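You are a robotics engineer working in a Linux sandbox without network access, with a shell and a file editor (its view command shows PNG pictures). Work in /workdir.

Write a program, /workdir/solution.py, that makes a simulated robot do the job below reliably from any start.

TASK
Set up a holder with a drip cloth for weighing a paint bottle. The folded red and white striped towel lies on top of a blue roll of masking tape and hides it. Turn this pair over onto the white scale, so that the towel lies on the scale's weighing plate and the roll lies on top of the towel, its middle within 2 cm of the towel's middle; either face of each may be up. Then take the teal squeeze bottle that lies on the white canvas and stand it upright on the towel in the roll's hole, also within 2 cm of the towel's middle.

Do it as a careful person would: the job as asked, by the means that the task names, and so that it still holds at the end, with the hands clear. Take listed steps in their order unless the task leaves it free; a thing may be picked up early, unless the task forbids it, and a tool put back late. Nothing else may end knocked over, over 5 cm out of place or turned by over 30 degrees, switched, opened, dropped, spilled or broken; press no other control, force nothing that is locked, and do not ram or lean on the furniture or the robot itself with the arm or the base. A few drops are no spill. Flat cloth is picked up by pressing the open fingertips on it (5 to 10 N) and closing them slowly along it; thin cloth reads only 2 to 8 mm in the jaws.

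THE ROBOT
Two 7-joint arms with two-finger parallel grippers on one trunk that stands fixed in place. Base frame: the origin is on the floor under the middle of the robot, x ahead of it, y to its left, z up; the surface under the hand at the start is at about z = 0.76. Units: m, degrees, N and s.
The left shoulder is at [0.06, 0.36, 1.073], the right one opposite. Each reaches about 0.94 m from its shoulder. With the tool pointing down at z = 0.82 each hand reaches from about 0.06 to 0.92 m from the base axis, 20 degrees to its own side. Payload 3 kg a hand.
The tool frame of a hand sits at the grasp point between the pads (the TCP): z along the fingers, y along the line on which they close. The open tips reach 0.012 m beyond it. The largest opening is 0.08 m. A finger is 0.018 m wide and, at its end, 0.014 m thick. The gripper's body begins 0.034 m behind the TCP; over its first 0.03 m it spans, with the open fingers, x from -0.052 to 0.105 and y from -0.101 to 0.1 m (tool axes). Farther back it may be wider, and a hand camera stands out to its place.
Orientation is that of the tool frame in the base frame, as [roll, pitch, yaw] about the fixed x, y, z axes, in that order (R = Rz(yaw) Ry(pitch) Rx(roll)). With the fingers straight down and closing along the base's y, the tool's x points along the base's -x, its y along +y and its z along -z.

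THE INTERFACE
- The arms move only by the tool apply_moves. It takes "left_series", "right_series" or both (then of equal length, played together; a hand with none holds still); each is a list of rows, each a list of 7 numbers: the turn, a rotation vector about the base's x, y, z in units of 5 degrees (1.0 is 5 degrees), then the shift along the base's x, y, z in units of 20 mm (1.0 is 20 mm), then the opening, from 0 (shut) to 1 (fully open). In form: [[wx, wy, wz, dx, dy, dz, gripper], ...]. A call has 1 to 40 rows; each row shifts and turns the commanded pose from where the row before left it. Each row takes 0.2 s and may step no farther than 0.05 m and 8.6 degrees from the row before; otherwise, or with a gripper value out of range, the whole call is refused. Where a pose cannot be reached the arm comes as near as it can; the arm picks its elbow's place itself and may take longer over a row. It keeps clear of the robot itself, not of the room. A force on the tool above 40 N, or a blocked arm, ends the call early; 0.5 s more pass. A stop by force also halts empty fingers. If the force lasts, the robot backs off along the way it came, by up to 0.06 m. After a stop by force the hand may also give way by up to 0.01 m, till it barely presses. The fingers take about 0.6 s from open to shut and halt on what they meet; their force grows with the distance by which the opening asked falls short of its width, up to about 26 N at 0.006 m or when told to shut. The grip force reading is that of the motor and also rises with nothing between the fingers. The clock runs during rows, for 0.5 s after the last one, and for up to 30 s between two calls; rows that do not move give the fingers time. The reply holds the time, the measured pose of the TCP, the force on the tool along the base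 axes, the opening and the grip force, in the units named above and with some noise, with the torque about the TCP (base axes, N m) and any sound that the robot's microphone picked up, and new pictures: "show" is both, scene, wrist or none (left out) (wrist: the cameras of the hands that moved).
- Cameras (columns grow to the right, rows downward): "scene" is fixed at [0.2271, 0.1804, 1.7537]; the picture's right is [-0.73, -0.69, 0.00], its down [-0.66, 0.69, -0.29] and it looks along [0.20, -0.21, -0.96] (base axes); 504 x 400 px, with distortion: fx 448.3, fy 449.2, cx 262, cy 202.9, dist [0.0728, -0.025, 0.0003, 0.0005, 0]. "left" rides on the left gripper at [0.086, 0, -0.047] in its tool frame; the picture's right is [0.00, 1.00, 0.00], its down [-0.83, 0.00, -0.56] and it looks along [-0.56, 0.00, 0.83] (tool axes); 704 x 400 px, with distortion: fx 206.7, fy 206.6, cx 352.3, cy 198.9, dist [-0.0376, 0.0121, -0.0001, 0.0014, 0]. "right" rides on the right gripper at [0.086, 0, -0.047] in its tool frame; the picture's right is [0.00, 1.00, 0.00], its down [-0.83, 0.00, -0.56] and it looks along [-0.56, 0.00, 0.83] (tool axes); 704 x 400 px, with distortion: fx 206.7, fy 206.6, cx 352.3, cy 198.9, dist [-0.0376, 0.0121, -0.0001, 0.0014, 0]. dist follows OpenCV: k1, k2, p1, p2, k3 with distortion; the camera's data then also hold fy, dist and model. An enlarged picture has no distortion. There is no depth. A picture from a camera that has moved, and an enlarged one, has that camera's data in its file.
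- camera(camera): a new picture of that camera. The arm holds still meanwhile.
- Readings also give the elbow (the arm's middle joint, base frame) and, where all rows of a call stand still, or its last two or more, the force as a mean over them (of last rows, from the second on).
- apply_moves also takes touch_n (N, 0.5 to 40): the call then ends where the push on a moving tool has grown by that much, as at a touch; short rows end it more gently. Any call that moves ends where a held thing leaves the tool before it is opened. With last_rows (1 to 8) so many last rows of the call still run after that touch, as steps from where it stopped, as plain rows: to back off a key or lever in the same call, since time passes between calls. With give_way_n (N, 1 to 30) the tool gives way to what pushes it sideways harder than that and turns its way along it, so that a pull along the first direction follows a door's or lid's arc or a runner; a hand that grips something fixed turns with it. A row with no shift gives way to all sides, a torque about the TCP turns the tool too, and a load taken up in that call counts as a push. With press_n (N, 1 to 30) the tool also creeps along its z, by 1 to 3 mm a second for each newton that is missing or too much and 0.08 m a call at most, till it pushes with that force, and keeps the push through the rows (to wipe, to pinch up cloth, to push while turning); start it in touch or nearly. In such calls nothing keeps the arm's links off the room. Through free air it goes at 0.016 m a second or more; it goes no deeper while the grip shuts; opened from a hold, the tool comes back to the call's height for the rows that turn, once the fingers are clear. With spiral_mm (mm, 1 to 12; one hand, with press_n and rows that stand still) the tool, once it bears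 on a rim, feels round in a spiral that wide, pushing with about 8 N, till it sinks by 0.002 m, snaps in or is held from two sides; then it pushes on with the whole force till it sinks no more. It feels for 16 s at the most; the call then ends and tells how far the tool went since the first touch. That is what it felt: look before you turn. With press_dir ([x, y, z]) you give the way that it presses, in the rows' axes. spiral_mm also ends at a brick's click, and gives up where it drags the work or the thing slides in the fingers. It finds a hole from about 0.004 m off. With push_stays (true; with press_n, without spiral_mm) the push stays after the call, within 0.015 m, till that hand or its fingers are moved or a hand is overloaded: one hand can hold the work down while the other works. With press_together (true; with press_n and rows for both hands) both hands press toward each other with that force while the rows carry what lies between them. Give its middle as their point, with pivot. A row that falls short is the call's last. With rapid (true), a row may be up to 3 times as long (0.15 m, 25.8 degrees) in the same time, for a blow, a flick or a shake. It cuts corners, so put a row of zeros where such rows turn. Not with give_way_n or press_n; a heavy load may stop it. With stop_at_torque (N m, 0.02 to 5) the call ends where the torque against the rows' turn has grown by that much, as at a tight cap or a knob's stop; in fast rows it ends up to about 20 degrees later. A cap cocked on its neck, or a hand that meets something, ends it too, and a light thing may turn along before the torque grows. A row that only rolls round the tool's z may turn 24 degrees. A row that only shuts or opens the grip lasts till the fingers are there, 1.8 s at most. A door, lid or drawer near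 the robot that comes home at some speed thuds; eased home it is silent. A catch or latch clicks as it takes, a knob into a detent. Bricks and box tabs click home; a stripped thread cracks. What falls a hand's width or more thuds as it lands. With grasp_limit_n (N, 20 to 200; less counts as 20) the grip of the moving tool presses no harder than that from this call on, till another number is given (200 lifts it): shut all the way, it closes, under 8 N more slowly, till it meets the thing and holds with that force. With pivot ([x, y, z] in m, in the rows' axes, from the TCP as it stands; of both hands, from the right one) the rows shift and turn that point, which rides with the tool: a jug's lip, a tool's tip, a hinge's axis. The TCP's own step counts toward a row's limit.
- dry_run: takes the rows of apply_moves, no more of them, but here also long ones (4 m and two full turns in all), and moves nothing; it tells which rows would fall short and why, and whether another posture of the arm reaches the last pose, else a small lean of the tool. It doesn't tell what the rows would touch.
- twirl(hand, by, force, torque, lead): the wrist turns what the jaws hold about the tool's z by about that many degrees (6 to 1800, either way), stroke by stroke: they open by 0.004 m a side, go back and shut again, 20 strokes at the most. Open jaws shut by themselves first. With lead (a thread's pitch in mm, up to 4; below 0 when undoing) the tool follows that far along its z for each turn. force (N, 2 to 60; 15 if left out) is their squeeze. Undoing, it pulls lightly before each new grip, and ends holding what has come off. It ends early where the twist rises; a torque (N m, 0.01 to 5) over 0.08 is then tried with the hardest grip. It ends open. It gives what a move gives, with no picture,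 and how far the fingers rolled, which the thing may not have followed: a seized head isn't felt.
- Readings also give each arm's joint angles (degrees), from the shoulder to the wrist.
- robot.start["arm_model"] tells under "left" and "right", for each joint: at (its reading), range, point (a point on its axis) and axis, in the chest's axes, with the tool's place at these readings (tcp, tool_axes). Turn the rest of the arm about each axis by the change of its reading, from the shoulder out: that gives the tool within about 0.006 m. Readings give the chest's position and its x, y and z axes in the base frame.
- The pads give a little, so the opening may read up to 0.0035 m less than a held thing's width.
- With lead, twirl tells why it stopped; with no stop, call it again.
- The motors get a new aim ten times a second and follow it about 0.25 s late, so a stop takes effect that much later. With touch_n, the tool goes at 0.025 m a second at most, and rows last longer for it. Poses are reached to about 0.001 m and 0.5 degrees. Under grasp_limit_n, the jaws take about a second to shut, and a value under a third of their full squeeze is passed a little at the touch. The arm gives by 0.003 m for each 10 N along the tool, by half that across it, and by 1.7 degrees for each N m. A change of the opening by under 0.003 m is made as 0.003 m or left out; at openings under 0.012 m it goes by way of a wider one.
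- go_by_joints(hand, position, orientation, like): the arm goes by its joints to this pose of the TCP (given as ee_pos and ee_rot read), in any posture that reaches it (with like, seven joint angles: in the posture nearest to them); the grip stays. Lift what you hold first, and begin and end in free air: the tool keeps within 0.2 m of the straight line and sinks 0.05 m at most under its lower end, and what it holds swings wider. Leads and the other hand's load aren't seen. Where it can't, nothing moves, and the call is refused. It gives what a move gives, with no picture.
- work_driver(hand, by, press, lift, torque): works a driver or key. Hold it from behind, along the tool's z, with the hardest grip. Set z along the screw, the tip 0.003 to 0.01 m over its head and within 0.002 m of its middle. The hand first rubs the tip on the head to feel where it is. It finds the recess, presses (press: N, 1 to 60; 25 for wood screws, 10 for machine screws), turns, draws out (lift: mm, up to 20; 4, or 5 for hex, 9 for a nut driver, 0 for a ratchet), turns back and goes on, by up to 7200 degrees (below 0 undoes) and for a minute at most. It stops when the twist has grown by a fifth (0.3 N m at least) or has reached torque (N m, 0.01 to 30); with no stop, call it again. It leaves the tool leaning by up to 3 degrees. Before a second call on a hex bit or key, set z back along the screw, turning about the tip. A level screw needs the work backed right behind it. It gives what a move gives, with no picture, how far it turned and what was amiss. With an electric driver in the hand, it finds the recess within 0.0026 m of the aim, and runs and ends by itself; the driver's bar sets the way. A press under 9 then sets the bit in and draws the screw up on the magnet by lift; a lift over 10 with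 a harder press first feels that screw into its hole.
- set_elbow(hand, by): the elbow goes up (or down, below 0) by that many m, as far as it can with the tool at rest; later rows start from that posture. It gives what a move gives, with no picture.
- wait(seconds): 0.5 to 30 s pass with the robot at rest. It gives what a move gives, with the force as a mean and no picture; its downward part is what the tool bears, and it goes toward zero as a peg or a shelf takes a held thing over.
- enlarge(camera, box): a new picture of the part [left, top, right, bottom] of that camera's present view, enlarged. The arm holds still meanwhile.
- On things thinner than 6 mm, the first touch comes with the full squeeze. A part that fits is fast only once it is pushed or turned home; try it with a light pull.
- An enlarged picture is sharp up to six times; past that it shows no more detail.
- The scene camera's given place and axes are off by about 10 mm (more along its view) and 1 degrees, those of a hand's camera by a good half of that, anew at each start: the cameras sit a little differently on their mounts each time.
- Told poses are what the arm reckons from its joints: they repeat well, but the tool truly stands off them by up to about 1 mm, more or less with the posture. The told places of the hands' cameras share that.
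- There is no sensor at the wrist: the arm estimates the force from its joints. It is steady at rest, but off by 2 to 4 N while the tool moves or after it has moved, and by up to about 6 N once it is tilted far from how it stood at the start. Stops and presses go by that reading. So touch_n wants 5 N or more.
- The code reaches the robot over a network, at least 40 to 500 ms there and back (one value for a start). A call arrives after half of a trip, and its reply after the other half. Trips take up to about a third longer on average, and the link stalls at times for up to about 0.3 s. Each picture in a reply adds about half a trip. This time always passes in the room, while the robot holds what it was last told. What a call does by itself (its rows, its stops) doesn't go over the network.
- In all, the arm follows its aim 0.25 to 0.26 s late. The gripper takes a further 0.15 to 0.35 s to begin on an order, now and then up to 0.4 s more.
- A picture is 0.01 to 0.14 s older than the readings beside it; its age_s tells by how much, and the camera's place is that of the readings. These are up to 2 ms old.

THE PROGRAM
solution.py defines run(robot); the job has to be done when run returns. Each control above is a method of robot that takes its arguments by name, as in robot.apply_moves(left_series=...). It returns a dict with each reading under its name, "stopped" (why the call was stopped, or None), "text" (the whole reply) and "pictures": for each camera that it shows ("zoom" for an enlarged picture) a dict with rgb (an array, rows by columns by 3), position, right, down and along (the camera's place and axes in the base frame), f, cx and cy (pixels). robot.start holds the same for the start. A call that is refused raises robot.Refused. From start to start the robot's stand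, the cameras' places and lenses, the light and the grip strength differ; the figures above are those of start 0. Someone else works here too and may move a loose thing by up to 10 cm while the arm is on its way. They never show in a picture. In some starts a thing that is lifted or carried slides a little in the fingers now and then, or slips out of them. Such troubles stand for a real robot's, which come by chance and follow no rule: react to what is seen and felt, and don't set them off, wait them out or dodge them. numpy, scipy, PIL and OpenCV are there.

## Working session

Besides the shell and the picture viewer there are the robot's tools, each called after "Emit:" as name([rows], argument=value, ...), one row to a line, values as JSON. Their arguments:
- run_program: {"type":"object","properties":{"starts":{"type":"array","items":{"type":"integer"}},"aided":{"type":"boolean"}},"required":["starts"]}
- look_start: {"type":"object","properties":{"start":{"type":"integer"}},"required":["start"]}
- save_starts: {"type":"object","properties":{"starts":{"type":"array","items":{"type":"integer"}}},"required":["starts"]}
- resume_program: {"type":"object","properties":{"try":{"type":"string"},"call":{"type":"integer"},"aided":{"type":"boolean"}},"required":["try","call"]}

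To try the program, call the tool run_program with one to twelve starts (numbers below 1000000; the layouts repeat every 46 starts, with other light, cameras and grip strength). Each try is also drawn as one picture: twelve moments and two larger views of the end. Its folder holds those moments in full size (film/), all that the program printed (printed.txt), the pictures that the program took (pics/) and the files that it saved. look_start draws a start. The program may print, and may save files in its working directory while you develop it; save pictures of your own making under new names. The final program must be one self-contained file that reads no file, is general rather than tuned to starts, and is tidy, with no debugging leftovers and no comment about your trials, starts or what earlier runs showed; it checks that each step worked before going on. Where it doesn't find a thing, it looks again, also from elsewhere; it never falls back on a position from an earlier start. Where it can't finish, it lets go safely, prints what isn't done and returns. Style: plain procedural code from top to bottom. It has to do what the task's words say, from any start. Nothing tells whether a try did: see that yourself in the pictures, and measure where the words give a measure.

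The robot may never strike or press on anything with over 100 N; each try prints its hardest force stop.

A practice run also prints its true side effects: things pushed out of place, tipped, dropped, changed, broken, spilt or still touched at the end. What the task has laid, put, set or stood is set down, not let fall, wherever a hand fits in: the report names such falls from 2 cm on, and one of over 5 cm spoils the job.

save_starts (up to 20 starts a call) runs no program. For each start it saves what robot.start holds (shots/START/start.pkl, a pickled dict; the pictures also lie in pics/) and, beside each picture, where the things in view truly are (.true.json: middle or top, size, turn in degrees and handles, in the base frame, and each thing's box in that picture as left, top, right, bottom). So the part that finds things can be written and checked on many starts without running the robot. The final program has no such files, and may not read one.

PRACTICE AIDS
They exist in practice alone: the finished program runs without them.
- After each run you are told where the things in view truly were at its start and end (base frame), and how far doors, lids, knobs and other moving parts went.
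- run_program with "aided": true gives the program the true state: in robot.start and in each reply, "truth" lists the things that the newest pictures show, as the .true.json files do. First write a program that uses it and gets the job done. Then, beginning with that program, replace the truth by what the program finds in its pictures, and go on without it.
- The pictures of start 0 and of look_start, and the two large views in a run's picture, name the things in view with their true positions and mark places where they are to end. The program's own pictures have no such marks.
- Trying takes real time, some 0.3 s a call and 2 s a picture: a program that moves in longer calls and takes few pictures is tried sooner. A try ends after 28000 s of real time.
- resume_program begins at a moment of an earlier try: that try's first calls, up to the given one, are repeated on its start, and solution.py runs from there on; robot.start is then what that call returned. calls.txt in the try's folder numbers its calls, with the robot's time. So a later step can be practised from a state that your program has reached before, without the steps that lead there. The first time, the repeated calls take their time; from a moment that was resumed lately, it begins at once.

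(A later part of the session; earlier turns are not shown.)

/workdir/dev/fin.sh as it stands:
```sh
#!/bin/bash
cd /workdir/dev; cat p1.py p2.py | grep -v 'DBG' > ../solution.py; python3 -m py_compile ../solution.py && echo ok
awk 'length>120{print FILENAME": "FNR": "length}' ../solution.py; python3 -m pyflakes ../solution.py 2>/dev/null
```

Emit:
run_program(starts=[50,53,57,61,66,72,78,83,51234,62345,73456,84567])

```text
start 50: the program ran to its end; ended at 169 s after 81 calls; force stops 0; side effects: none; picture: runs/045_start50/film.png
truly, at the start (base frame, m): folded tea towel middle [0.4, 0.15, 0.793], turned -90.0 degrees; white paint scale pan top [0.415, -0.102, 0.778], turned 0.0 degrees; teal paint bottle middle [0.824, 0.092, 0.87], turned -91.0 degrees; dark blue paint bottle middle [0.826, -0.09, 0.87], turned -92.0 degrees; green paint bottle middle [0.823, -0.041, 0.87], turned -91.0 degrees; cream paint bottle middle [0.824, 0.003, 0.87], turned -91.0 degrees; white paint scale tare button middle [0.464, -0.199, 0.779], slid to -0.0 (shut 0.0, open 0.002); dark blue paint bottle cap middle [0.883, -0.092, 0.87], turned -92.0 degrees; green paint bottle cap middle [0.88, -0.042, 0.87], turned -91.0 degrees; white paint scale middle [0.415, -0.12, 0.769], turned 0.0 degrees; dark blue paint bottle nozzle middle [0.901, -0.093, 0.87], turned to 0.0 degrees (shut 0.0, open 180.0); green paint bottle nozzle middle [0.898, -0.042, 0.87], turned to 0.0 degrees (shut 0.0, open 180.0); cream paint bottle cap middle [0.881, 0.002, 0.87], turned -91.0 degrees; cream paint bottle nozzle middle [0.9, 0.002, 0.87], turned to 0.0 degrees (shut 0.0, open 180.0); canvas middle [0.9, 0.0, 0.83], turned -90.0 degrees; stand cup middle [0.787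, 0.423, 0.786], turned -80.0 degrees
truly, at the end (base frame, m): folded tea towel middle [0.416, -0.101, 0.786], turned -91.0 degrees; masking tape middle [0.414, -0.101, 0.807], turned -94.0 degrees; teal paint bottle middle [0.415, -0.101, 0.855], turned -100.0 degrees; teal paint bottle nozzle middle [0.415, -0.101, 0.931], turned to 0.0 degrees (shut 0.0, open 180.0); teal paint bottle cap middle [0.415, -0.101, 0.912], turned -100.0 degrees; white paint scale tare button middle [0.464, -0.199, 0.779], slid to -0.0 (shut 0.0, open 0.002); white paint scale middle [0.415, -0.12, 0.769], turned 0.0 degrees; paint cup middle [0.71, -0.575, 0.816], turned -70.0 degrees; stand cup middle [0.788, -0.425, 0.786], turned -10.0 degrees
truly, parts that move: white paint scale tare button slides from 0 (shut) to 2 (open) mm: -0 at the start, -0 to -0 on the way, -0 at the end; dark blue paint bottle nozzle turns from 0 (shut) to 180 (open) degrees: 0 at the start, 0 to 0 on the way, 0 at the end; green paint bottle nozzle turns from 0 (shut) to 180 (open) degrees: 0 at the start, 0 to 0 on the way, 0 at the end; cream paint bottle nozzle turns from 0 (shut) to 180 (open) degrees: 0 at the start, 0 to 0 on the way, 0 at the end; teal paint bottle nozzle turns from 0 (shut) to 180 (open) degrees: 0 at the start, 0 to 0 on the way, 0 at the end
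Done.

start 53: the program ran to its end; ended at 187 s after 81 calls; force stops 0; side effects: none; picture: runs/045_start53/film.png
truly, at the start (base frame, m): folded tea towel middle [0.45, 0.15, 0.793], turned -90.0 degrees; white paint scale pan top [0.465, -0.102, 0.778], turned 0.0 degrees; masking tape middle [0.45, 0.15, 0.772], turned -90.0 degrees; teal paint bottle middle [0.874, 0.092, 0.87], turned -91.0 degrees; white paint scale tare button middle [0.514, -0.199, 0.779], slid to -0.0 (shut 0.0, open 0.002); white paint scale middle [0.465, -0.12, 0.769], turned 0.0 degrees; dark blue paint bottle middle [0.876, -0.09, 0.87], turned -92.0 degrees; green paint bottle middle [0.873, -0.041, 0.87], turned -91.0 degrees; cream paint bottle middle [0.874, 0.003, 0.87], turned -91.0 degrees; dark blue paint bottle cap middle [0.933, -0.092, 0.87], turned -92.0 degrees; stand cup middle [0.837, 0.423, 0.786], turned -80.0 degrees; dark blue paint bottle nozzle middle [0.951, -0.093, 0.87], turned to 0.0 degrees (shut 0.0, open 180.0); green paint bottle cap middle [0.93, -0.042, 0.87], turned -91.0 degrees; stand cup middle [0.838, -0.425, 0.786], turned -10.0 degrees; green paint bottle nozzle middle [0.948, -0.042, 0.87], turned to 0.0 degrees (shut 0.0, open 180.0); cream paint bottle cap middle [0.931, 0.002, 0.87], turned -91.0 degrees
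truly, at the end (base frame, m): folded tea towel middle [0.465, -0.106, 0.786], turned -89.0 degrees; masking tape middle [0.462, -0.109, 0.807], turned -92.0 degrees; teal paint bottle middle [0.459, -0.111, 0.855], turned -100.0 degrees; teal paint bottle nozzle middle [0.459, -0.111, 0.931], turned to 0.0 degrees (shut 0.0, open 180.0); teal paint bottle cap middle [0.459, -0.111, 0.912], turned -100.0 degrees; white paint scale tare button middle [0.514, -0.199, 0.779], slid to -0.0 (shut 0.0, open 0.002); white paint scale middle [0.465, -0.12, 0.769], turned 0.0 degrees; paint cup middle [0.76, -0.575, 0.816], turned -70.0 degrees; stand cup middle [0.838, -0.425, 0.786], turned -10.0 degrees
truly, parts that move: white paint scale tare button slides from 0 (shut) to 2 (open) mm: -0 at the start, -0 to -0 on the way, -0 at the end; dark blue paint bottle nozzle turns from 0 (shut) to 180 (open) degrees: 0 at the start, 0 to 0 on the way, 0 at the end; green paint bottle nozzle turns from 0 (shut) to 180 (open) degrees: 0 at the start, 0 to 0 on the way, 0 at the end; teal paint bottle nozzle turns from 0 (shut) to 180 (open) degrees: 0 at the start, 0 to 0 on the way, 0 at the end; cream paint bottle nozzle turns from 0 (shut) to 180 (open) degrees: 0 at the start, 0 to 0 on the way, 0 at the end
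Done.

start 57: the program ran to its end; ended at 210 s after 80 calls; force stops 0; side effects: none; picture: runs/045_start57/film.png
truly, at the start (base frame, m): folded tea towel middle [0.4, 0.2, 0.793], turned -90.0 degrees; white paint scale pan top [0.415, -0.052, 0.778], turned 0.0 degrees; teal paint bottle middle [0.824, 0.142, 0.87], turned -91.0 degrees; white paint scale middle [0.415, -0.07, 0.769], turned 0.0 degrees; white paint scale tare button middle [0.463, -0.149, 0.779], slid to -0.0 (shut 0.0, open 0.002); stand cup middle [0.788, 0.473, 0.786], turned -80.0 degrees; green paint bottle middle [0.823, 0.009, 0.87], turned -91.0 degrees; dark blue paint bottle middle [0.826, -0.041, 0.87], turned -92.0 degrees; cream paint bottle middle [0.824, 0.053, 0.87], turned -91.0 degrees; green paint bottle cap middle [0.88, 0.008, 0.87], turned -91.0 degrees; dark blue paint bottle cap middle [0.883, -0.042, 0.87], turned -92.0 degrees; cream paint bottle cap middle [0.881, 0.052, 0.87], turned -91.0 degrees; green paint bottle nozzle middle [0.898, 0.007, 0.87], turned to 0.0 degrees (shut 0.0, open 180.0); dark blue paint bottle nozzle middle [0.901, -0.043, 0.87], turned to 0.0 degrees (shut 0.0, open 180.0)
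truly, at the end (base frame, m): folded tea towel middle [0.411, -0.054, 0.786], turned -91.0 degrees; masking tape middle [0.406, -0.056, 0.807], turned -94.0 degrees; teal paint bottle middle [0.404, -0.058, 0.855], turned -100.0 degrees; teal paint bottle nozzle middle [0.404, -0.058, 0.931], turned to 0.0 degrees (shut 0.0, open 180.0); teal paint bottle cap middle [0.404, -0.058, 0.912], turned -100.0 degrees; white paint scale tare button middle [0.463, -0.149, 0.779], slid to -0.0 (shut 0.0, open 0.002); white paint scale middle [0.415, -0.07, 0.769], turned 0.0 degrees; paint cup middle [0.71, -0.525, 0.816], turned -70.0 degrees; cream paint bottle middle [0.824, 0.053, 0.87], turned -91.0 degrees
truly, parts that move: white paint scale tare button slides from 0 (shut) to 2 (open) mm: -0 at the start, -0 to -0 on the way, -0 at the end; green paint bottle nozzle turns from 0 (shut) to 180 (open) degrees: 0 at the start, 0 to 0 on the way, 0 at the end; dark blue paint bottle nozzle turns from 0 (shut) to 180 (open) degrees: 0 at the start, 0 to 0 on the way, 0 at the end; cream paint bottle nozzle turns from 0 (shut) to 180 (open) degrees: 0 at the start, 0 to 0 on the way, 0 at the end; teal paint bottle nozzle turns from 0 (shut) to 180 (open) degrees: 0 at the start, 0 to 0 on the way, 0 at the end
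Done.

start 61: the program ran to its end; ended at 164 s after 81 calls; force stops 0; side effects: none; picture: runs/045_start61/film.png
truly, at the start (base frame, m): folded tea towel middle [0.35, 0.15, 0.793], turned -90.0 degrees; white paint scale pan top [0.365, -0.102, 0.778], turned 0.0 degrees; teal paint bottle middle [0.774, 0.092, 0.87], turned -91.0 degrees; dark blue paint bottle middle [0.776, -0.09, 0.87], turned -92.0 degrees; green paint bottle middle [0.773, -0.041, 0.87], turned -91.0 degrees; cream paint bottle middle [0.774, 0.003, 0.87], turned -91.0 degrees; white paint scale tare button middle [0.414, -0.199, 0.779], slid to -0.0 (shut 0.0, open 0.002); dark blue paint bottle cap middle [0.833, -0.092, 0.87], turned -92.0 degrees; green paint bottle cap middle [0.83, -0.042, 0.87], turned -91.0 degrees; dark blue paint bottle nozzle middle [0.851, -0.093, 0.87], turned to 0.0 degrees (shut 0.0, open 180.0); white paint scale middle [0.365, -0.12, 0.769], turned 0.0 degrees; green paint bottle nozzle middle [0.848, -0.042, 0.87], turned to 0.0 degrees (shut 0.0, open 180.0); cream paint bottle cap middle [0.831, 0.002, 0.87], turned -91.0 degrees; cream paint bottle nozzle middle [0.85, 0.002, 0.87], turned to 0.0 degrees (shut 0.0, open 180.0); canvas middle [0.85, 0.0, 0.83], turned -90.0 degrees; teal paint bottle cap middle [0.831, 0.091, 0.87], turned -91.0 degrees
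truly, at the end (base frame, m): folded tea towel middle [0.363, -0.099, 0.786], turned -89.0 degrees; masking tape middle [0.363, -0.096, 0.807], turned -90.0 degrees; teal paint bottle middle [0.36, -0.097, 0.855], turned -100.0 degrees; teal paint bottle nozzle middle [0.36, -0.097, 0.931], turned to 0.0 degrees (shut 0.0, open 180.0); teal paint bottle cap middle [0.36, -0.097, 0.912], turned -100.0 degrees; white paint scale tare button middle [0.414, -0.199, 0.779], slid to -0.0 (shut 0.0, open 0.002); white paint scale middle [0.365, -0.12, 0.769], turned 0.0 degrees; paint cup middle [0.66, -0.575, 0.816], turned -70.0 degrees; cream paint bottle middle [0.774, 0.003, 0.87], turned -91.0 degrees; stand cup middle [0.738, -0.425, 0.786], turned -10.0 degrees; green paint bottle middle [0.773, -0.041, 0.87], turned -91.0 degrees
truly, parts that move: white paint scale tare button slides from 0 (shut) to 2 (open) mm: -0 at the start, -0 to -0 on the way, -0 at the end; dark blue paint bottle nozzle turns from 0 (shut) to 180 (open) degrees: 0 at the start, 0 to 0 on the way, 0 at the end; green paint bottle nozzle turns from 0 (shut) to 180 (open) degrees: 0 at the start, 0 to 0 on the way, 0 at the end; cream paint bottle nozzle turns from 0 (shut) to 180 (open) degrees: 0 at the start, 0 to 0 on the way, 0 at the end; teal paint bottle nozzle turns from 0 (shut) to 180 (open) degrees: 0 at the start, 0 to 0 on the way, 0 at the end
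Done.

start 66: the program ran to its end; ended at 180 s after 81 calls; force stops 0; side effects: none; picture: runs/045_start66/film.png
truly, at the start (base frame, m): folded tea towel middle [0.35, 0.15, 0.793], turned -90.0 degrees; white paint scale pan top [0.365, -0.102, 0.778], turned 0.0 degrees; teal paint bottle middle [0.774, 0.092, 0.87], turned -91.0 degrees; dark blue paint bottle middle [0.776, -0.09, 0.87], turned -92.0 degrees; green paint bottle middle [0.773, -0.041, 0.87], turned -91.0 degrees; stand cup middle [0.737, 0.423, 0.786], turned -80.0 degrees; cream paint bottle middle [0.774, 0.003, 0.87], turned -91.0 degrees; dark blue paint bottle cap middle [0.833, -0.092, 0.87], turned -92.0 degrees; dark blue paint bottle nozzle middle [0.851, -0.093, 0.87], turned to 0.0 degrees (shut 0.0, open 180.0); green paint bottle cap middle [0.83, -0.042, 0.87], turned -91.0 degrees; green paint bottle nozzle middle [0.848, -0.042, 0.87], turned to 0.0 degrees (shut 0.0, open 180.0); white paint scale tare button middle [0.414, -0.199, 0.779], slid to -0.0 (shut 0.0, open 0.002); cream paint bottle cap middle [0.831, 0.002, 0.87], turned -91.0 degrees; cream paint bottle nozzle middle [0.85, 0.002, 0.87], turned to 0.0 degrees (shut 0.0, open 180.0); canvas middle [0.85, 0.0, 0.83], turned -90.0 degrees; white paint scale middle [0.365, -0.12, 0.769], turned 0.0 degrees
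truly, at the end (base frame, m): folded tea towel middle [0.362, -0.102, 0.786], turned -89.0 degrees; masking tape middle [0.36, -0.102, 0.807], turned -90.0 degrees; teal paint bottle middle [0.358, -0.104, 0.855], turned -100.0 degrees; teal paint bottle nozzle middle [0.358, -0.104, 0.931], turned to 0.0 degrees (shut 0.0, open 180.0); teal paint bottle cap middle [0.358, -0.104, 0.912], turned -100.0 degrees; white paint scale tare button middle [0.414, -0.199, 0.779], slid to -0.0 (shut 0.0, open 0.002); white paint scale middle [0.365, -0.12, 0.769], turned 0.0 degrees; paint cup middle [0.66, -0.575, 0.816], turned -70.0 degrees; cream paint bottle middle [0.774, 0.003, 0.87], turned -91.0 degrees; stand cup middle [0.738, -0.425, 0.786], turned -10.0 degrees; green paint bottle middle [0.773, -0.041, 0.87], turned -91.0 degrees
truly, parts that move: dark blue paint bottle nozzle turns from 0 (shut) to 180 (open) degrees: 0 at the start, 0 to 0 on the way, 0 at the end; green paint bottle nozzle turns from 0 (shut) to 180 (open) degrees: 0 at the start, 0 to 0 on the way, 0 at the end; white paint scale tare button slides from 0 (shut) to 2 (open) mm: -0 at the start, -0 to -0 on the way, -0 at the end; cream paint bottle nozzle turns from 0 (shut) to 180 (open) degrees: 0 at the start, 0 to 0 on the way, 0 at the end; teal paint bottle nozzle turns from 0 (shut) to 180 (open) degrees: 0 at the start, 0 to 0 on the way, 0 at the end
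Done.

start 72: the program ran to its end; ended at 181 s after 80 calls; force stops 0; side effects: none; picture: runs/045_start72/film.png
truly, at the start (base frame, m): folded tea towel middle [0.4, 0.2, 0.793], turned -90.0 degrees; white paint scale pan top [0.415, -0.052, 0.778], turned 0.0 degrees; teal paint bottle middle [0.824, 0.142, 0.87], turned -91.0 degrees; white paint scale middle [0.415, -0.07, 0.769], turned 0.0 degrees; white paint scale tare button middle [0.464, -0.149, 0.779], slid to -0.0 (shut 0.0, open 0.002); stand cup middle [0.787, 0.473, 0.786], turned -80.0 degrees
truly, at the end (base frame, m): folded tea towel middle [0.412, -0.052, 0.786], turned -90.0 degrees; masking tape middle [0.412, -0.053, 0.807], turned -93.0 degrees; teal paint bottle middle [0.409, -0.054, 0.855], turned -100.0 degrees; teal paint bottle nozzle middle [0.409, -0.054, 0.931], turned to 0.0 degrees (shut 0.0, open 180.0); teal paint bottle cap middle [0.409, -0.054, 0.912], turned -100.0 degrees; white paint scale tare button middle [0.464, -0.149, 0.779], slid to -0.0 (shut 0.0, open 0.002); white paint scale middle [0.415, -0.07, 0.769], turned 0.0 degrees; paint cup middle [0.71, -0.525, 0.816], turned -70.0 degrees; stand cup middle [0.788, -0.374, 0.786], turned -10.0 degrees; cream paint bottle middle [0.824, 0.053, 0.87], turned -91.0 degrees
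truly, parts that move: white paint scale tare button slides from 0 (shut) to 2 (open) mm: -0 at the start, -0 to -0 on the way, -0 at the end; cream paint bottle nozzle turns from 0 (shut) to 180 (open) degrees: 0 at the start, 0 to 0 on the way, 0 at the end; green paint bottle nozzle turns from 0 (shut) to 180 (open) degrees: 0 at the start, 0 to 0 on the way, 0 at the end; teal paint bottle nozzle turns from 0 (shut) to 180 (open) degrees: 0 at the start, 0 to 0 on the way, 0 at the end; dark blue paint bottle nozzle turns from 0 (shut) to 180 (open) degrees: 0 at the start, 0 to 0 on the way, 0 at the end
Done.

start 78: the program ran to its end; ended at 238 s after 113 calls; force stops 0; side effects: none; picture: runs/045_start78/film.png
truly, at the start (base frame, m): folded tea towel middle [0.4, 0.1, 0.793], turned -90.0 degrees; white paint scale pan top [0.415, -0.152, 0.778], turned 0.0 degrees; masking tape middle [0.4, 0.1, 0.772], turned -90.0 degrees; teal paint bottle middle [0.824, 0.042, 0.87], turned -91.0 degrees; dark blue paint bottle middle [0.826, -0.141, 0.87], turned -92.0 degrees; green paint bottle middle [0.823, -0.091, 0.87], turned -91.0 degrees; white paint scale tare button middle [0.463, -0.249, 0.779], slid to -0.0 (shut 0.0, open 0.002); cream paint bottle middle [0.824, -0.047, 0.87], turned -91.0 degrees; white paint scale middle [0.415, -0.17, 0.769], turned 0.0 degrees; dark blue paint bottle cap middle [0.883, -0.142, 0.87], turned -92.0 degrees; green paint bottle cap middle [0.88, -0.092, 0.87], turned -91.0 degrees; cream paint bottle cap middle [0.881, -0.048, 0.87], turned -91.0 degrees; dark blue paint bottle nozzle middle [0.901, -0.143, 0.87], turned to 0.0 degrees (shut 0.0, open 180.0); green paint bottle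 nozzle middle [0.898, -0.093, 0.87], turned to 0.0 degrees (shut 0.0, open 180.0); stand cup middle [0.788, 0.373, 0.786], turned -80.0 degrees; cream paint bottle nozzle middle [0.899, -0.048, 0.87], turned to 0.0 degrees (shut 0.0, open 180.0)
truly, at the end (base frame, m): folded tea towel middle [0.418, -0.151, 0.786], turned -91.0 degrees; masking tape middle [0.415, -0.149, 0.807], turned -93.0 degrees; teal paint bottle middle [0.413, -0.149, 0.855], turned -100.0 degrees; teal paint bottle nozzle middle [0.413, -0.149, 0.931], turned to 0.0 degrees (shut 0.0, open 180.0); teal paint bottle cap middle [0.413, -0.149, 0.912], turned -100.0 degrees; white paint scale tare button middle [0.463, -0.249, 0.779], slid to -0.0 (shut 0.0, open 0.002); white paint scale middle [0.415, -0.17, 0.769], turned 0.0 degrees; paint cup middle [0.71, -0.625, 0.816], turned -70.0 degrees; stand cup middle [0.787, -0.475, 0.786], turned -10.0 degrees
truly, parts that move: white paint scale tare button slides from 0 (shut) to 2 (open) mm: -0 at the start, -0 to -0 on the way, -0 at the end; dark blue paint bottle nozzle turns from 0 (shut) to 180 (open) degrees: 0 at the start, 0 to 0 on the way, 0 at the end; green paint bottle nozzle turns from 0 (shut) to 180 (open) degrees: 0 at the start, 0 to 0 on the way, 0 at the end; cream paint bottle nozzle turns from 0 (shut) to 180 (open) degrees: 0 at the start, 0 to 0 on the way, 0 at the end; teal paint bottle nozzle turns from 0 (shut) to 180 (open) degrees: 0 at the start, 0 to 0 on the way, 0 at the end
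Setback: stopped in row 8 (left hand): the held thing left the tool; the commanded pose is now the measured one
Done.

start 83: the program ran to its end; ended at 177 s after 81 calls; force stops 0; side effects: none; picture: runs/045_start83/film.png
truly, at the start (base frame, m): folded tea towel middle [0.4, 0.15, 0.793], turned -90.0 degrees; white paint scale pan top [0.415, -0.102, 0.778], turned 0.0 degrees; teal paint bottle middle [0.824, 0.092, 0.87], turned -91.0 degrees; dark blue paint bottle middle [0.826, -0.09, 0.87], turned -92.0 degrees; green paint bottle middle [0.823, -0.041, 0.87], turned -91.0 degrees; cream paint bottle middle [0.824, 0.003, 0.87], turned -91.0 degrees; white paint scale tare button middle [0.464, -0.199, 0.779], slid to -0.0 (shut 0.0, open 0.002); dark blue paint bottle cap middle [0.883, -0.092, 0.87], turned -92.0 degrees; green paint bottle cap middle [0.88, -0.042, 0.87], turned -91.0 degrees; dark blue paint bottle nozzle middle [0.901, -0.093, 0.87], turned to 0.0 degrees (shut 0.0, open 180.0); white paint scale middle [0.415, -0.12, 0.769], turned 0.0 degrees; green paint bottle nozzle middle [0.898, -0.042, 0.87], turned to 0.0 degrees (shut 0.0, open 180.0); cream paint bottle cap middle [0.881, 0.002, 0.87], turned -91.0 degrees; cream paint bottle nozzle middle [0.9, 0.002, 0.87], turned to 0.0 degrees (shut 0.0, open 180.0); stand cup middle [0.787, 0.423, 0.786], turned -80.0 degrees; canvas middle [0.9, 0.0, 0.83], turned -90.0 degrees
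truly, at the end (base frame, m): folded tea towel middle [0.422, -0.102, 0.786], turned -91.0 degrees; masking tape middle [0.423, -0.103, 0.807], turned -95.0 degrees; teal paint bottle middle [0.423, -0.104, 0.855], turned -101.0 degrees; teal paint bottle nozzle middle [0.423, -0.104, 0.931], turned to 0.0 degrees (shut 0.0, open 180.0); teal paint bottle cap middle [0.423, -0.104, 0.912], turned -101.0 degrees; white paint scale tare button middle [0.464, -0.199, 0.779], slid to -0.0 (shut 0.0, open 0.002); white paint scale middle [0.415, -0.12, 0.769], turned 0.0 degrees; paint cup middle [0.71, -0.575, 0.816], turned -70.0 degrees; stand cup middle [0.788, -0.424, 0.786], turned -10.0 degrees
truly, parts that move: white paint scale tare button slides from 0 (shut) to 2 (open) mm: -0 at the start, -0 to -0 on the way, -0 at the end; dark blue paint bottle nozzle turns from 0 (shut) to 180 (open) degrees: 0 at the start, 0 to 0 on the way, 0 at the end; green paint bottle nozzle turns from 0 (shut) to 180 (open) degrees: 0 at the start, 0 to 0 on the way, 0 at the end; cream paint bottle nozzle turns from 0 (shut) to 180 (open) degrees: 0 at the start, 0 to 0 on the way, 0 at the end; teal paint bottle nozzle turns from 0 (shut) to 180 (open) degrees: 0 at the start, 0 to 0 on the way, 0 at the end
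Done.

start 51234: the program ran to its end; ended at 257 s after 113 calls; force stops 0; side effects: none; picture: runs/045_start51234/film.png
truly, at the start (base frame, m): folded tea towel middle [0.4, 0.1, 0.793], turned -90.0 degrees; white paint scale pan top [0.415, -0.152, 0.778], turned 0.0 degrees; teal paint bottle middle [0.824, 0.042, 0.87], turned -91.0 degrees; dark blue paint bottle middle [0.826, -0.141, 0.87], turned -92.0 degrees; stand cup middle [0.788, 0.373, 0.786], turned -80.0 degrees; green paint bottle middle [0.823, -0.091, 0.87], turned -91.0 degrees; white paint scale tare button middle [0.463, -0.249, 0.779], slid to -0.0 (shut 0.0, open 0.002); cream paint bottle middle [0.824, -0.047, 0.87], turned -91.0 degrees; white paint scale middle [0.415, -0.17, 0.769], turned 0.0 degrees; dark blue paint bottle cap middle [0.883, -0.142, 0.87], turned -92.0 degrees; green paint bottle cap middle [0.88, -0.092, 0.87], turned -91.0 degrees; dark blue paint bottle nozzle middle [0.901, -0.143, 0.87], turned to 0.0 degrees (shut 0.0, open 180.0); green paint bottle nozzle middle [0.898, -0.093, 0.87], turned to 0.0 degrees (shut 0.0, open 180.0); cream paint bottle cap middle [0.881, -0.048, 0.87], turned -91.0 degrees; cream paint bottle nozzle middle [0.899, -0.048, 0.87], turned to 0.0 degrees (shut 0.0, open 180.0); teal paint bottle cap middle [0.881, 0.041, 0.87], turned -91.0 degrees
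truly, at the end (base frame, m): folded tea towel middle [0.413, -0.155, 0.786], turned -91.0 degrees; masking tape middle [0.409, -0.155, 0.807], turned -95.0 degrees; teal paint bottle middle [0.409, -0.155, 0.855], turned -80.0 degrees; teal paint bottle nozzle middle [0.409, -0.155, 0.931], turned to 0.0 degrees (shut 0.0, open 180.0); teal paint bottle cap middle [0.409, -0.155, 0.912], turned -80.0 degrees; white paint scale tare button middle [0.463, -0.249, 0.779], slid to -0.0 (shut 0.0, open 0.002); white paint scale middle [0.415, -0.17, 0.769], turned 0.0 degrees; paint cup middle [0.71, -0.625, 0.816], turned -70.0 degrees
truly, parts that move: white paint scale tare button slides from 0 (shut) to 2 (open) mm: -0 at the start, -0 to -0 on the way, -0 at the end; dark blue paint bottle nozzle turns from 0 (shut) to 180 (open) degrees: 0 at the start, 0 to 0 on the way, 0 at the end; green paint bottle nozzle turns from 0 (shut) to 180 (open) degrees: 0 at the start, 0 to 0 on the way, 0 at the end; cream paint bottle nozzle turns from 0 (shut) to 180 (open) degrees: 0 at the start, 0 to 0 on the way, 0 at the end; teal paint bottle nozzle turns from 0 (shut) to 180 (open) degrees: 0 at the start, 0 to 0 on the way, 0 at the end
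Setback: stopped in row 5 (left hand): the held thing left the tool; the commanded pose is now the measured one
Done.

start 62345: the program ran to its end; ended at 180 s after 81 calls; force stops 0; side effects: none; picture: runs/045_start62345/film.png
truly, at the start (base frame, m): folded tea towel middle [0.35, 0.15, 0.793], turned -90.0 degrees; white paint scale pan top [0.365, -0.102, 0.778], turned 0.0 degrees; teal paint bottle middle [0.774, 0.092, 0.87], turned -91.0 degrees; dark blue paint bottle middle [0.776, -0.09, 0.87], turned -92.0 degrees; green paint bottle middle [0.773, -0.041, 0.87], turned -91.0 degrees; white paint scale tare button middle [0.414, -0.199, 0.779], slid to -0.0 (shut 0.0, open 0.002); cream paint bottle middle [0.774, 0.003, 0.87], turned -91.0 degrees; white paint scale middle [0.365, -0.12, 0.769], turned 0.0 degrees; dark blue paint bottle cap middle [0.833, -0.092, 0.87], turned -92.0 degrees; green paint bottle cap middle [0.83, -0.042, 0.87], turned -91.0 degrees; dark blue paint bottle nozzle middle [0.851, -0.093, 0.87], turned to 0.0 degrees (shut 0.0, open 180.0); cream paint bottle cap middle [0.831, 0.002, 0.87], turned -91.0 degrees; green paint bottle nozzle middle [0.848, -0.042, 0.87], turned to 0.0 degrees (shut 0.0, open 180.0); stand cup middle [0.737, 0.423, 0.786], turned -80.0 degrees; cream paint bottle nozzle middle [0.85, 0.002, 0.87], turned to 0.0 degrees (shut 0.0, open 180.0); canvas middle [0.85, 0.0, 0.83], turned -90.0 degrees
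truly, at the end (base frame, m): folded tea towel middle [0.365, -0.1, 0.786], turned -90.0 degrees; masking tape middle [0.362, -0.1, 0.807], turned -97.0 degrees; teal paint bottle middle [0.357, -0.1, 0.855], turned -100.0 degrees; teal paint bottle nozzle middle [0.357, -0.1, 0.931], turned to 0.0 degrees (shut 0.0, open 180.0); teal paint bottle cap middle [0.357, -0.1, 0.912], turned -100.0 degrees; white paint scale tare button middle [0.414, -0.199, 0.779], slid to -0.0 (shut 0.0, open 0.002); white paint scale middle [0.365, -0.12, 0.769], turned 0.0 degrees; paint cup middle [0.66, -0.575, 0.816], turned -70.0 degrees; cream paint bottle middle [0.774, 0.003, 0.87], turned -91.0 degrees; stand cup middle [0.738, -0.425, 0.786], turned -10.0 degrees; green paint bottle middle [0.773, -0.041, 0.87], turned -91.0 degrees
truly, parts that move: white paint scale tare button slides from 0 (shut) to 2 (open) mm: -0 at the start, -0 to -0 on the way, -0 at the end; dark blue paint bottle nozzle turns from 0 (shut) to 180 (open) degrees: 0 at the start, 0 to 0 on the way, 0 at the end; green paint bottle nozzle turns from 0 (shut) to 180 (open) degrees: 0 at the start, 0 to 0 on the way, 0 at the end; cream paint bottle nozzle turns from 0 (shut) to 180 (open) degrees: 0 at the start, 0 to 0 on the way, 0 at the end; teal paint bottle nozzle turns from 0 (shut) to 180 (open) degrees: 0 at the start, 0 to 0 on the way, 0 at the end
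Done.

start 73456: the program ran to its end; ended at 176 s after 81 calls; force stops 0; side effects: none; picture: runs/045_start73456/film.png
truly, at the start (base frame, m): folded tea towel middle [0.4, 0.15, 0.793], turned -90.0 degrees; white paint scale pan top [0.415, -0.102, 0.778], turned 0.0 degrees; teal paint bottle middle [0.824, 0.092, 0.87], turned -91.0 degrees; dark blue paint bottle middle [0.826, -0.09, 0.87], turned -92.0 degrees; green paint bottle middle [0.823, -0.041, 0.87], turned -91.0 degrees; cream paint bottle middle [0.824, 0.003, 0.87], turned -91.0 degrees; dark blue paint bottle cap middle [0.883, -0.092, 0.87], turned -92.0 degrees; green paint bottle cap middle [0.88, -0.042, 0.87], turned -91.0 degrees; dark blue paint bottle nozzle middle [0.901, -0.093, 0.87], turned to 0.0 degrees (shut 0.0, open 180.0); green paint bottle nozzle middle [0.898, -0.042, 0.87], turned to 0.0 degrees (shut 0.0, open 180.0); cream paint bottle cap middle [0.881, 0.002, 0.87], turned -91.0 degrees; cream paint bottle nozzle middle [0.9, 0.002, 0.87], turned to 0.0 degrees (shut 0.0, open 180.0); canvas middle [0.9, 0.0, 0.83], turned -90.0 degrees; white paint scale tare button middle [0.464, -0.199, 0.779], slid to -0.0 (shut 0.0, open 0.002); stand cup middle [0.787, 0.423, 0.786], turned -80.0 degrees; teal paint bottle cap middle [0.881, 0.091, 0.87], turned -91.0 degrees
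truly, at the end (base frame, m): folded tea towel middle [0.414, -0.101, 0.786], turned -91.0 degrees; masking tape middle [0.416, -0.103, 0.807], turned -93.0 degrees; teal paint bottle middle [0.417, -0.103, 0.855], turned -100.0 degrees; teal paint bottle nozzle middle [0.417, -0.103, 0.931], turned to 0.0 degrees (shut 0.0, open 180.0); teal paint bottle cap middle [0.417, -0.103, 0.912], turned -100.0 degrees; white paint scale tare button middle [0.464, -0.199, 0.779], slid to -0.0 (shut 0.0, open 0.002); white paint scale middle [0.415, -0.12, 0.769], turned 0.0 degrees; paint cup middle [0.71, -0.575, 0.816], turned -70.0 degrees; stand cup middle [0.788, -0.425, 0.786], turned -10.0 degrees
truly, parts that move: dark blue paint bottle nozzle turns from 0 (shut) to 180 (open) degrees: 0 at the start, 0 to 0 on the way, 0 at the end; green paint bottle nozzle turns from 0 (shut) to 180 (open) degrees: 0 at the start, 0 to 0 on the way, 0 at the end; cream paint bottle nozzle turns from 0 (shut) to 180 (open) degrees: 0 at the start, 0 to 0 on the way, 0 at the end; white paint scale tare button slides from 0 (shut) to 2 (open) mm: -0 at the start, -0 to -0 on the way, -0 at the end; teal paint bottle nozzle turns from 0 (shut) to 180 (open) degrees: 0 at the start, 0 to 0 on the way, 0 at the end
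Done.

start 84567: the program ran to its end; ended at 207 s after 81 calls; force stops 0; side effects: none; picture: runs/045_start84567/film.png
truly, at the start (base frame, m): folded tea towel middle [0.4, 0.15, 0.793], turned -90.0 degrees; white paint scale pan top [0.415, -0.102, 0.778], turned 0.0 degrees; teal paint bottle middle [0.824, 0.092, 0.87], turned -91.0 degrees; white paint scale middle [0.415, -0.12, 0.769], turned 0.0 degrees; white paint scale tare button middle [0.463, -0.199, 0.779], slid to -0.0 (shut 0.0, open 0.002); stand cup middle [0.788, 0.423, 0.786], turned -80.0 degrees; green paint bottle middle [0.823, -0.041, 0.87], turned -91.0 degrees; dark blue paint bottle middle [0.826, -0.091, 0.87], turned -92.0 degrees; cream paint bottle middle [0.824, 0.003, 0.87], turned -91.0 degrees; green paint bottle cap middle [0.88, -0.042, 0.87], turned -91.0 degrees; dark blue paint bottle cap middle [0.883, -0.092, 0.87], turned -92.0 degrees; cream paint bottle cap middle [0.881, 0.002, 0.87], turned -91.0 degrees; green paint bottle nozzle middle [0.898, -0.043, 0.87], turned to 0.0 degrees (shut 0.0, open 180.0); dark blue paint bottle nozzle middle [0.901, -0.093, 0.87], turned to 0.0 degrees (shut 0.0, open 180.0); cream paint bottle nozzle middle [0.9, 0.002, 0.87], turned to 0.0 degrees (shut 0.0, open 180.0)
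truly, at the end (base frame, m): folded tea towel middle [0.415, -0.102, 0.786], turned -92.0 degrees; masking tape middle [0.414, -0.103, 0.807], turned -95.0 degrees; teal paint bottle middle [0.415, -0.105, 0.855], turned -100.0 degrees; teal paint bottle nozzle middle [0.415, -0.105, 0.931], turned to 0.0 degrees (shut 0.0, open 180.0); teal paint bottle cap middle [0.415, -0.105, 0.912], turned -100.0 degrees; white paint scale tare button middle [0.463, -0.199, 0.779], slid to -0.0 (shut 0.0, open 0.002); white paint scale middle [0.415, -0.12, 0.769], turned 0.0 degrees; paint cup middle [0.71, -0.575, 0.816], turned -70.0 degrees
truly, parts that move: white paint scale tare button slides from 0 (shut) to 2 (open) mm: -0 at the start, -0 to -0 on the way, -0 at the end; green paint bottle nozzle turns from 0 (shut) to 180 (open) degrees: 0 at the start, 0 to 0 on the way, 0 at the end; dark blue paint bottle nozzle turns from 0 (shut) to 180 (open) degrees: 0 at the start, 0 to 0 on the way, 0 at the end; cream paint bottle nozzle turns from 0 (shut) to 180 (open) degrees: 0 at the start, 0 to 0 on the way, 0 at the end; teal paint bottle nozzle turns from 0 (shut) to 180 (open) degrees: 0 at the start, 0 to 0 on the way, 0 at the end
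Done.
```

```bash
cd /workdir/dev; sed -i '/^TOWEL_HALF = /d' p1.py; ./fin.sh; cp ../solution.py final_v3.py; diff final_v2.py final_v3.py; grep -c TOWEL_HALF ../solution.py
```

```text
ok
13d12
< TOWEL_HALF = 0.079
0
```

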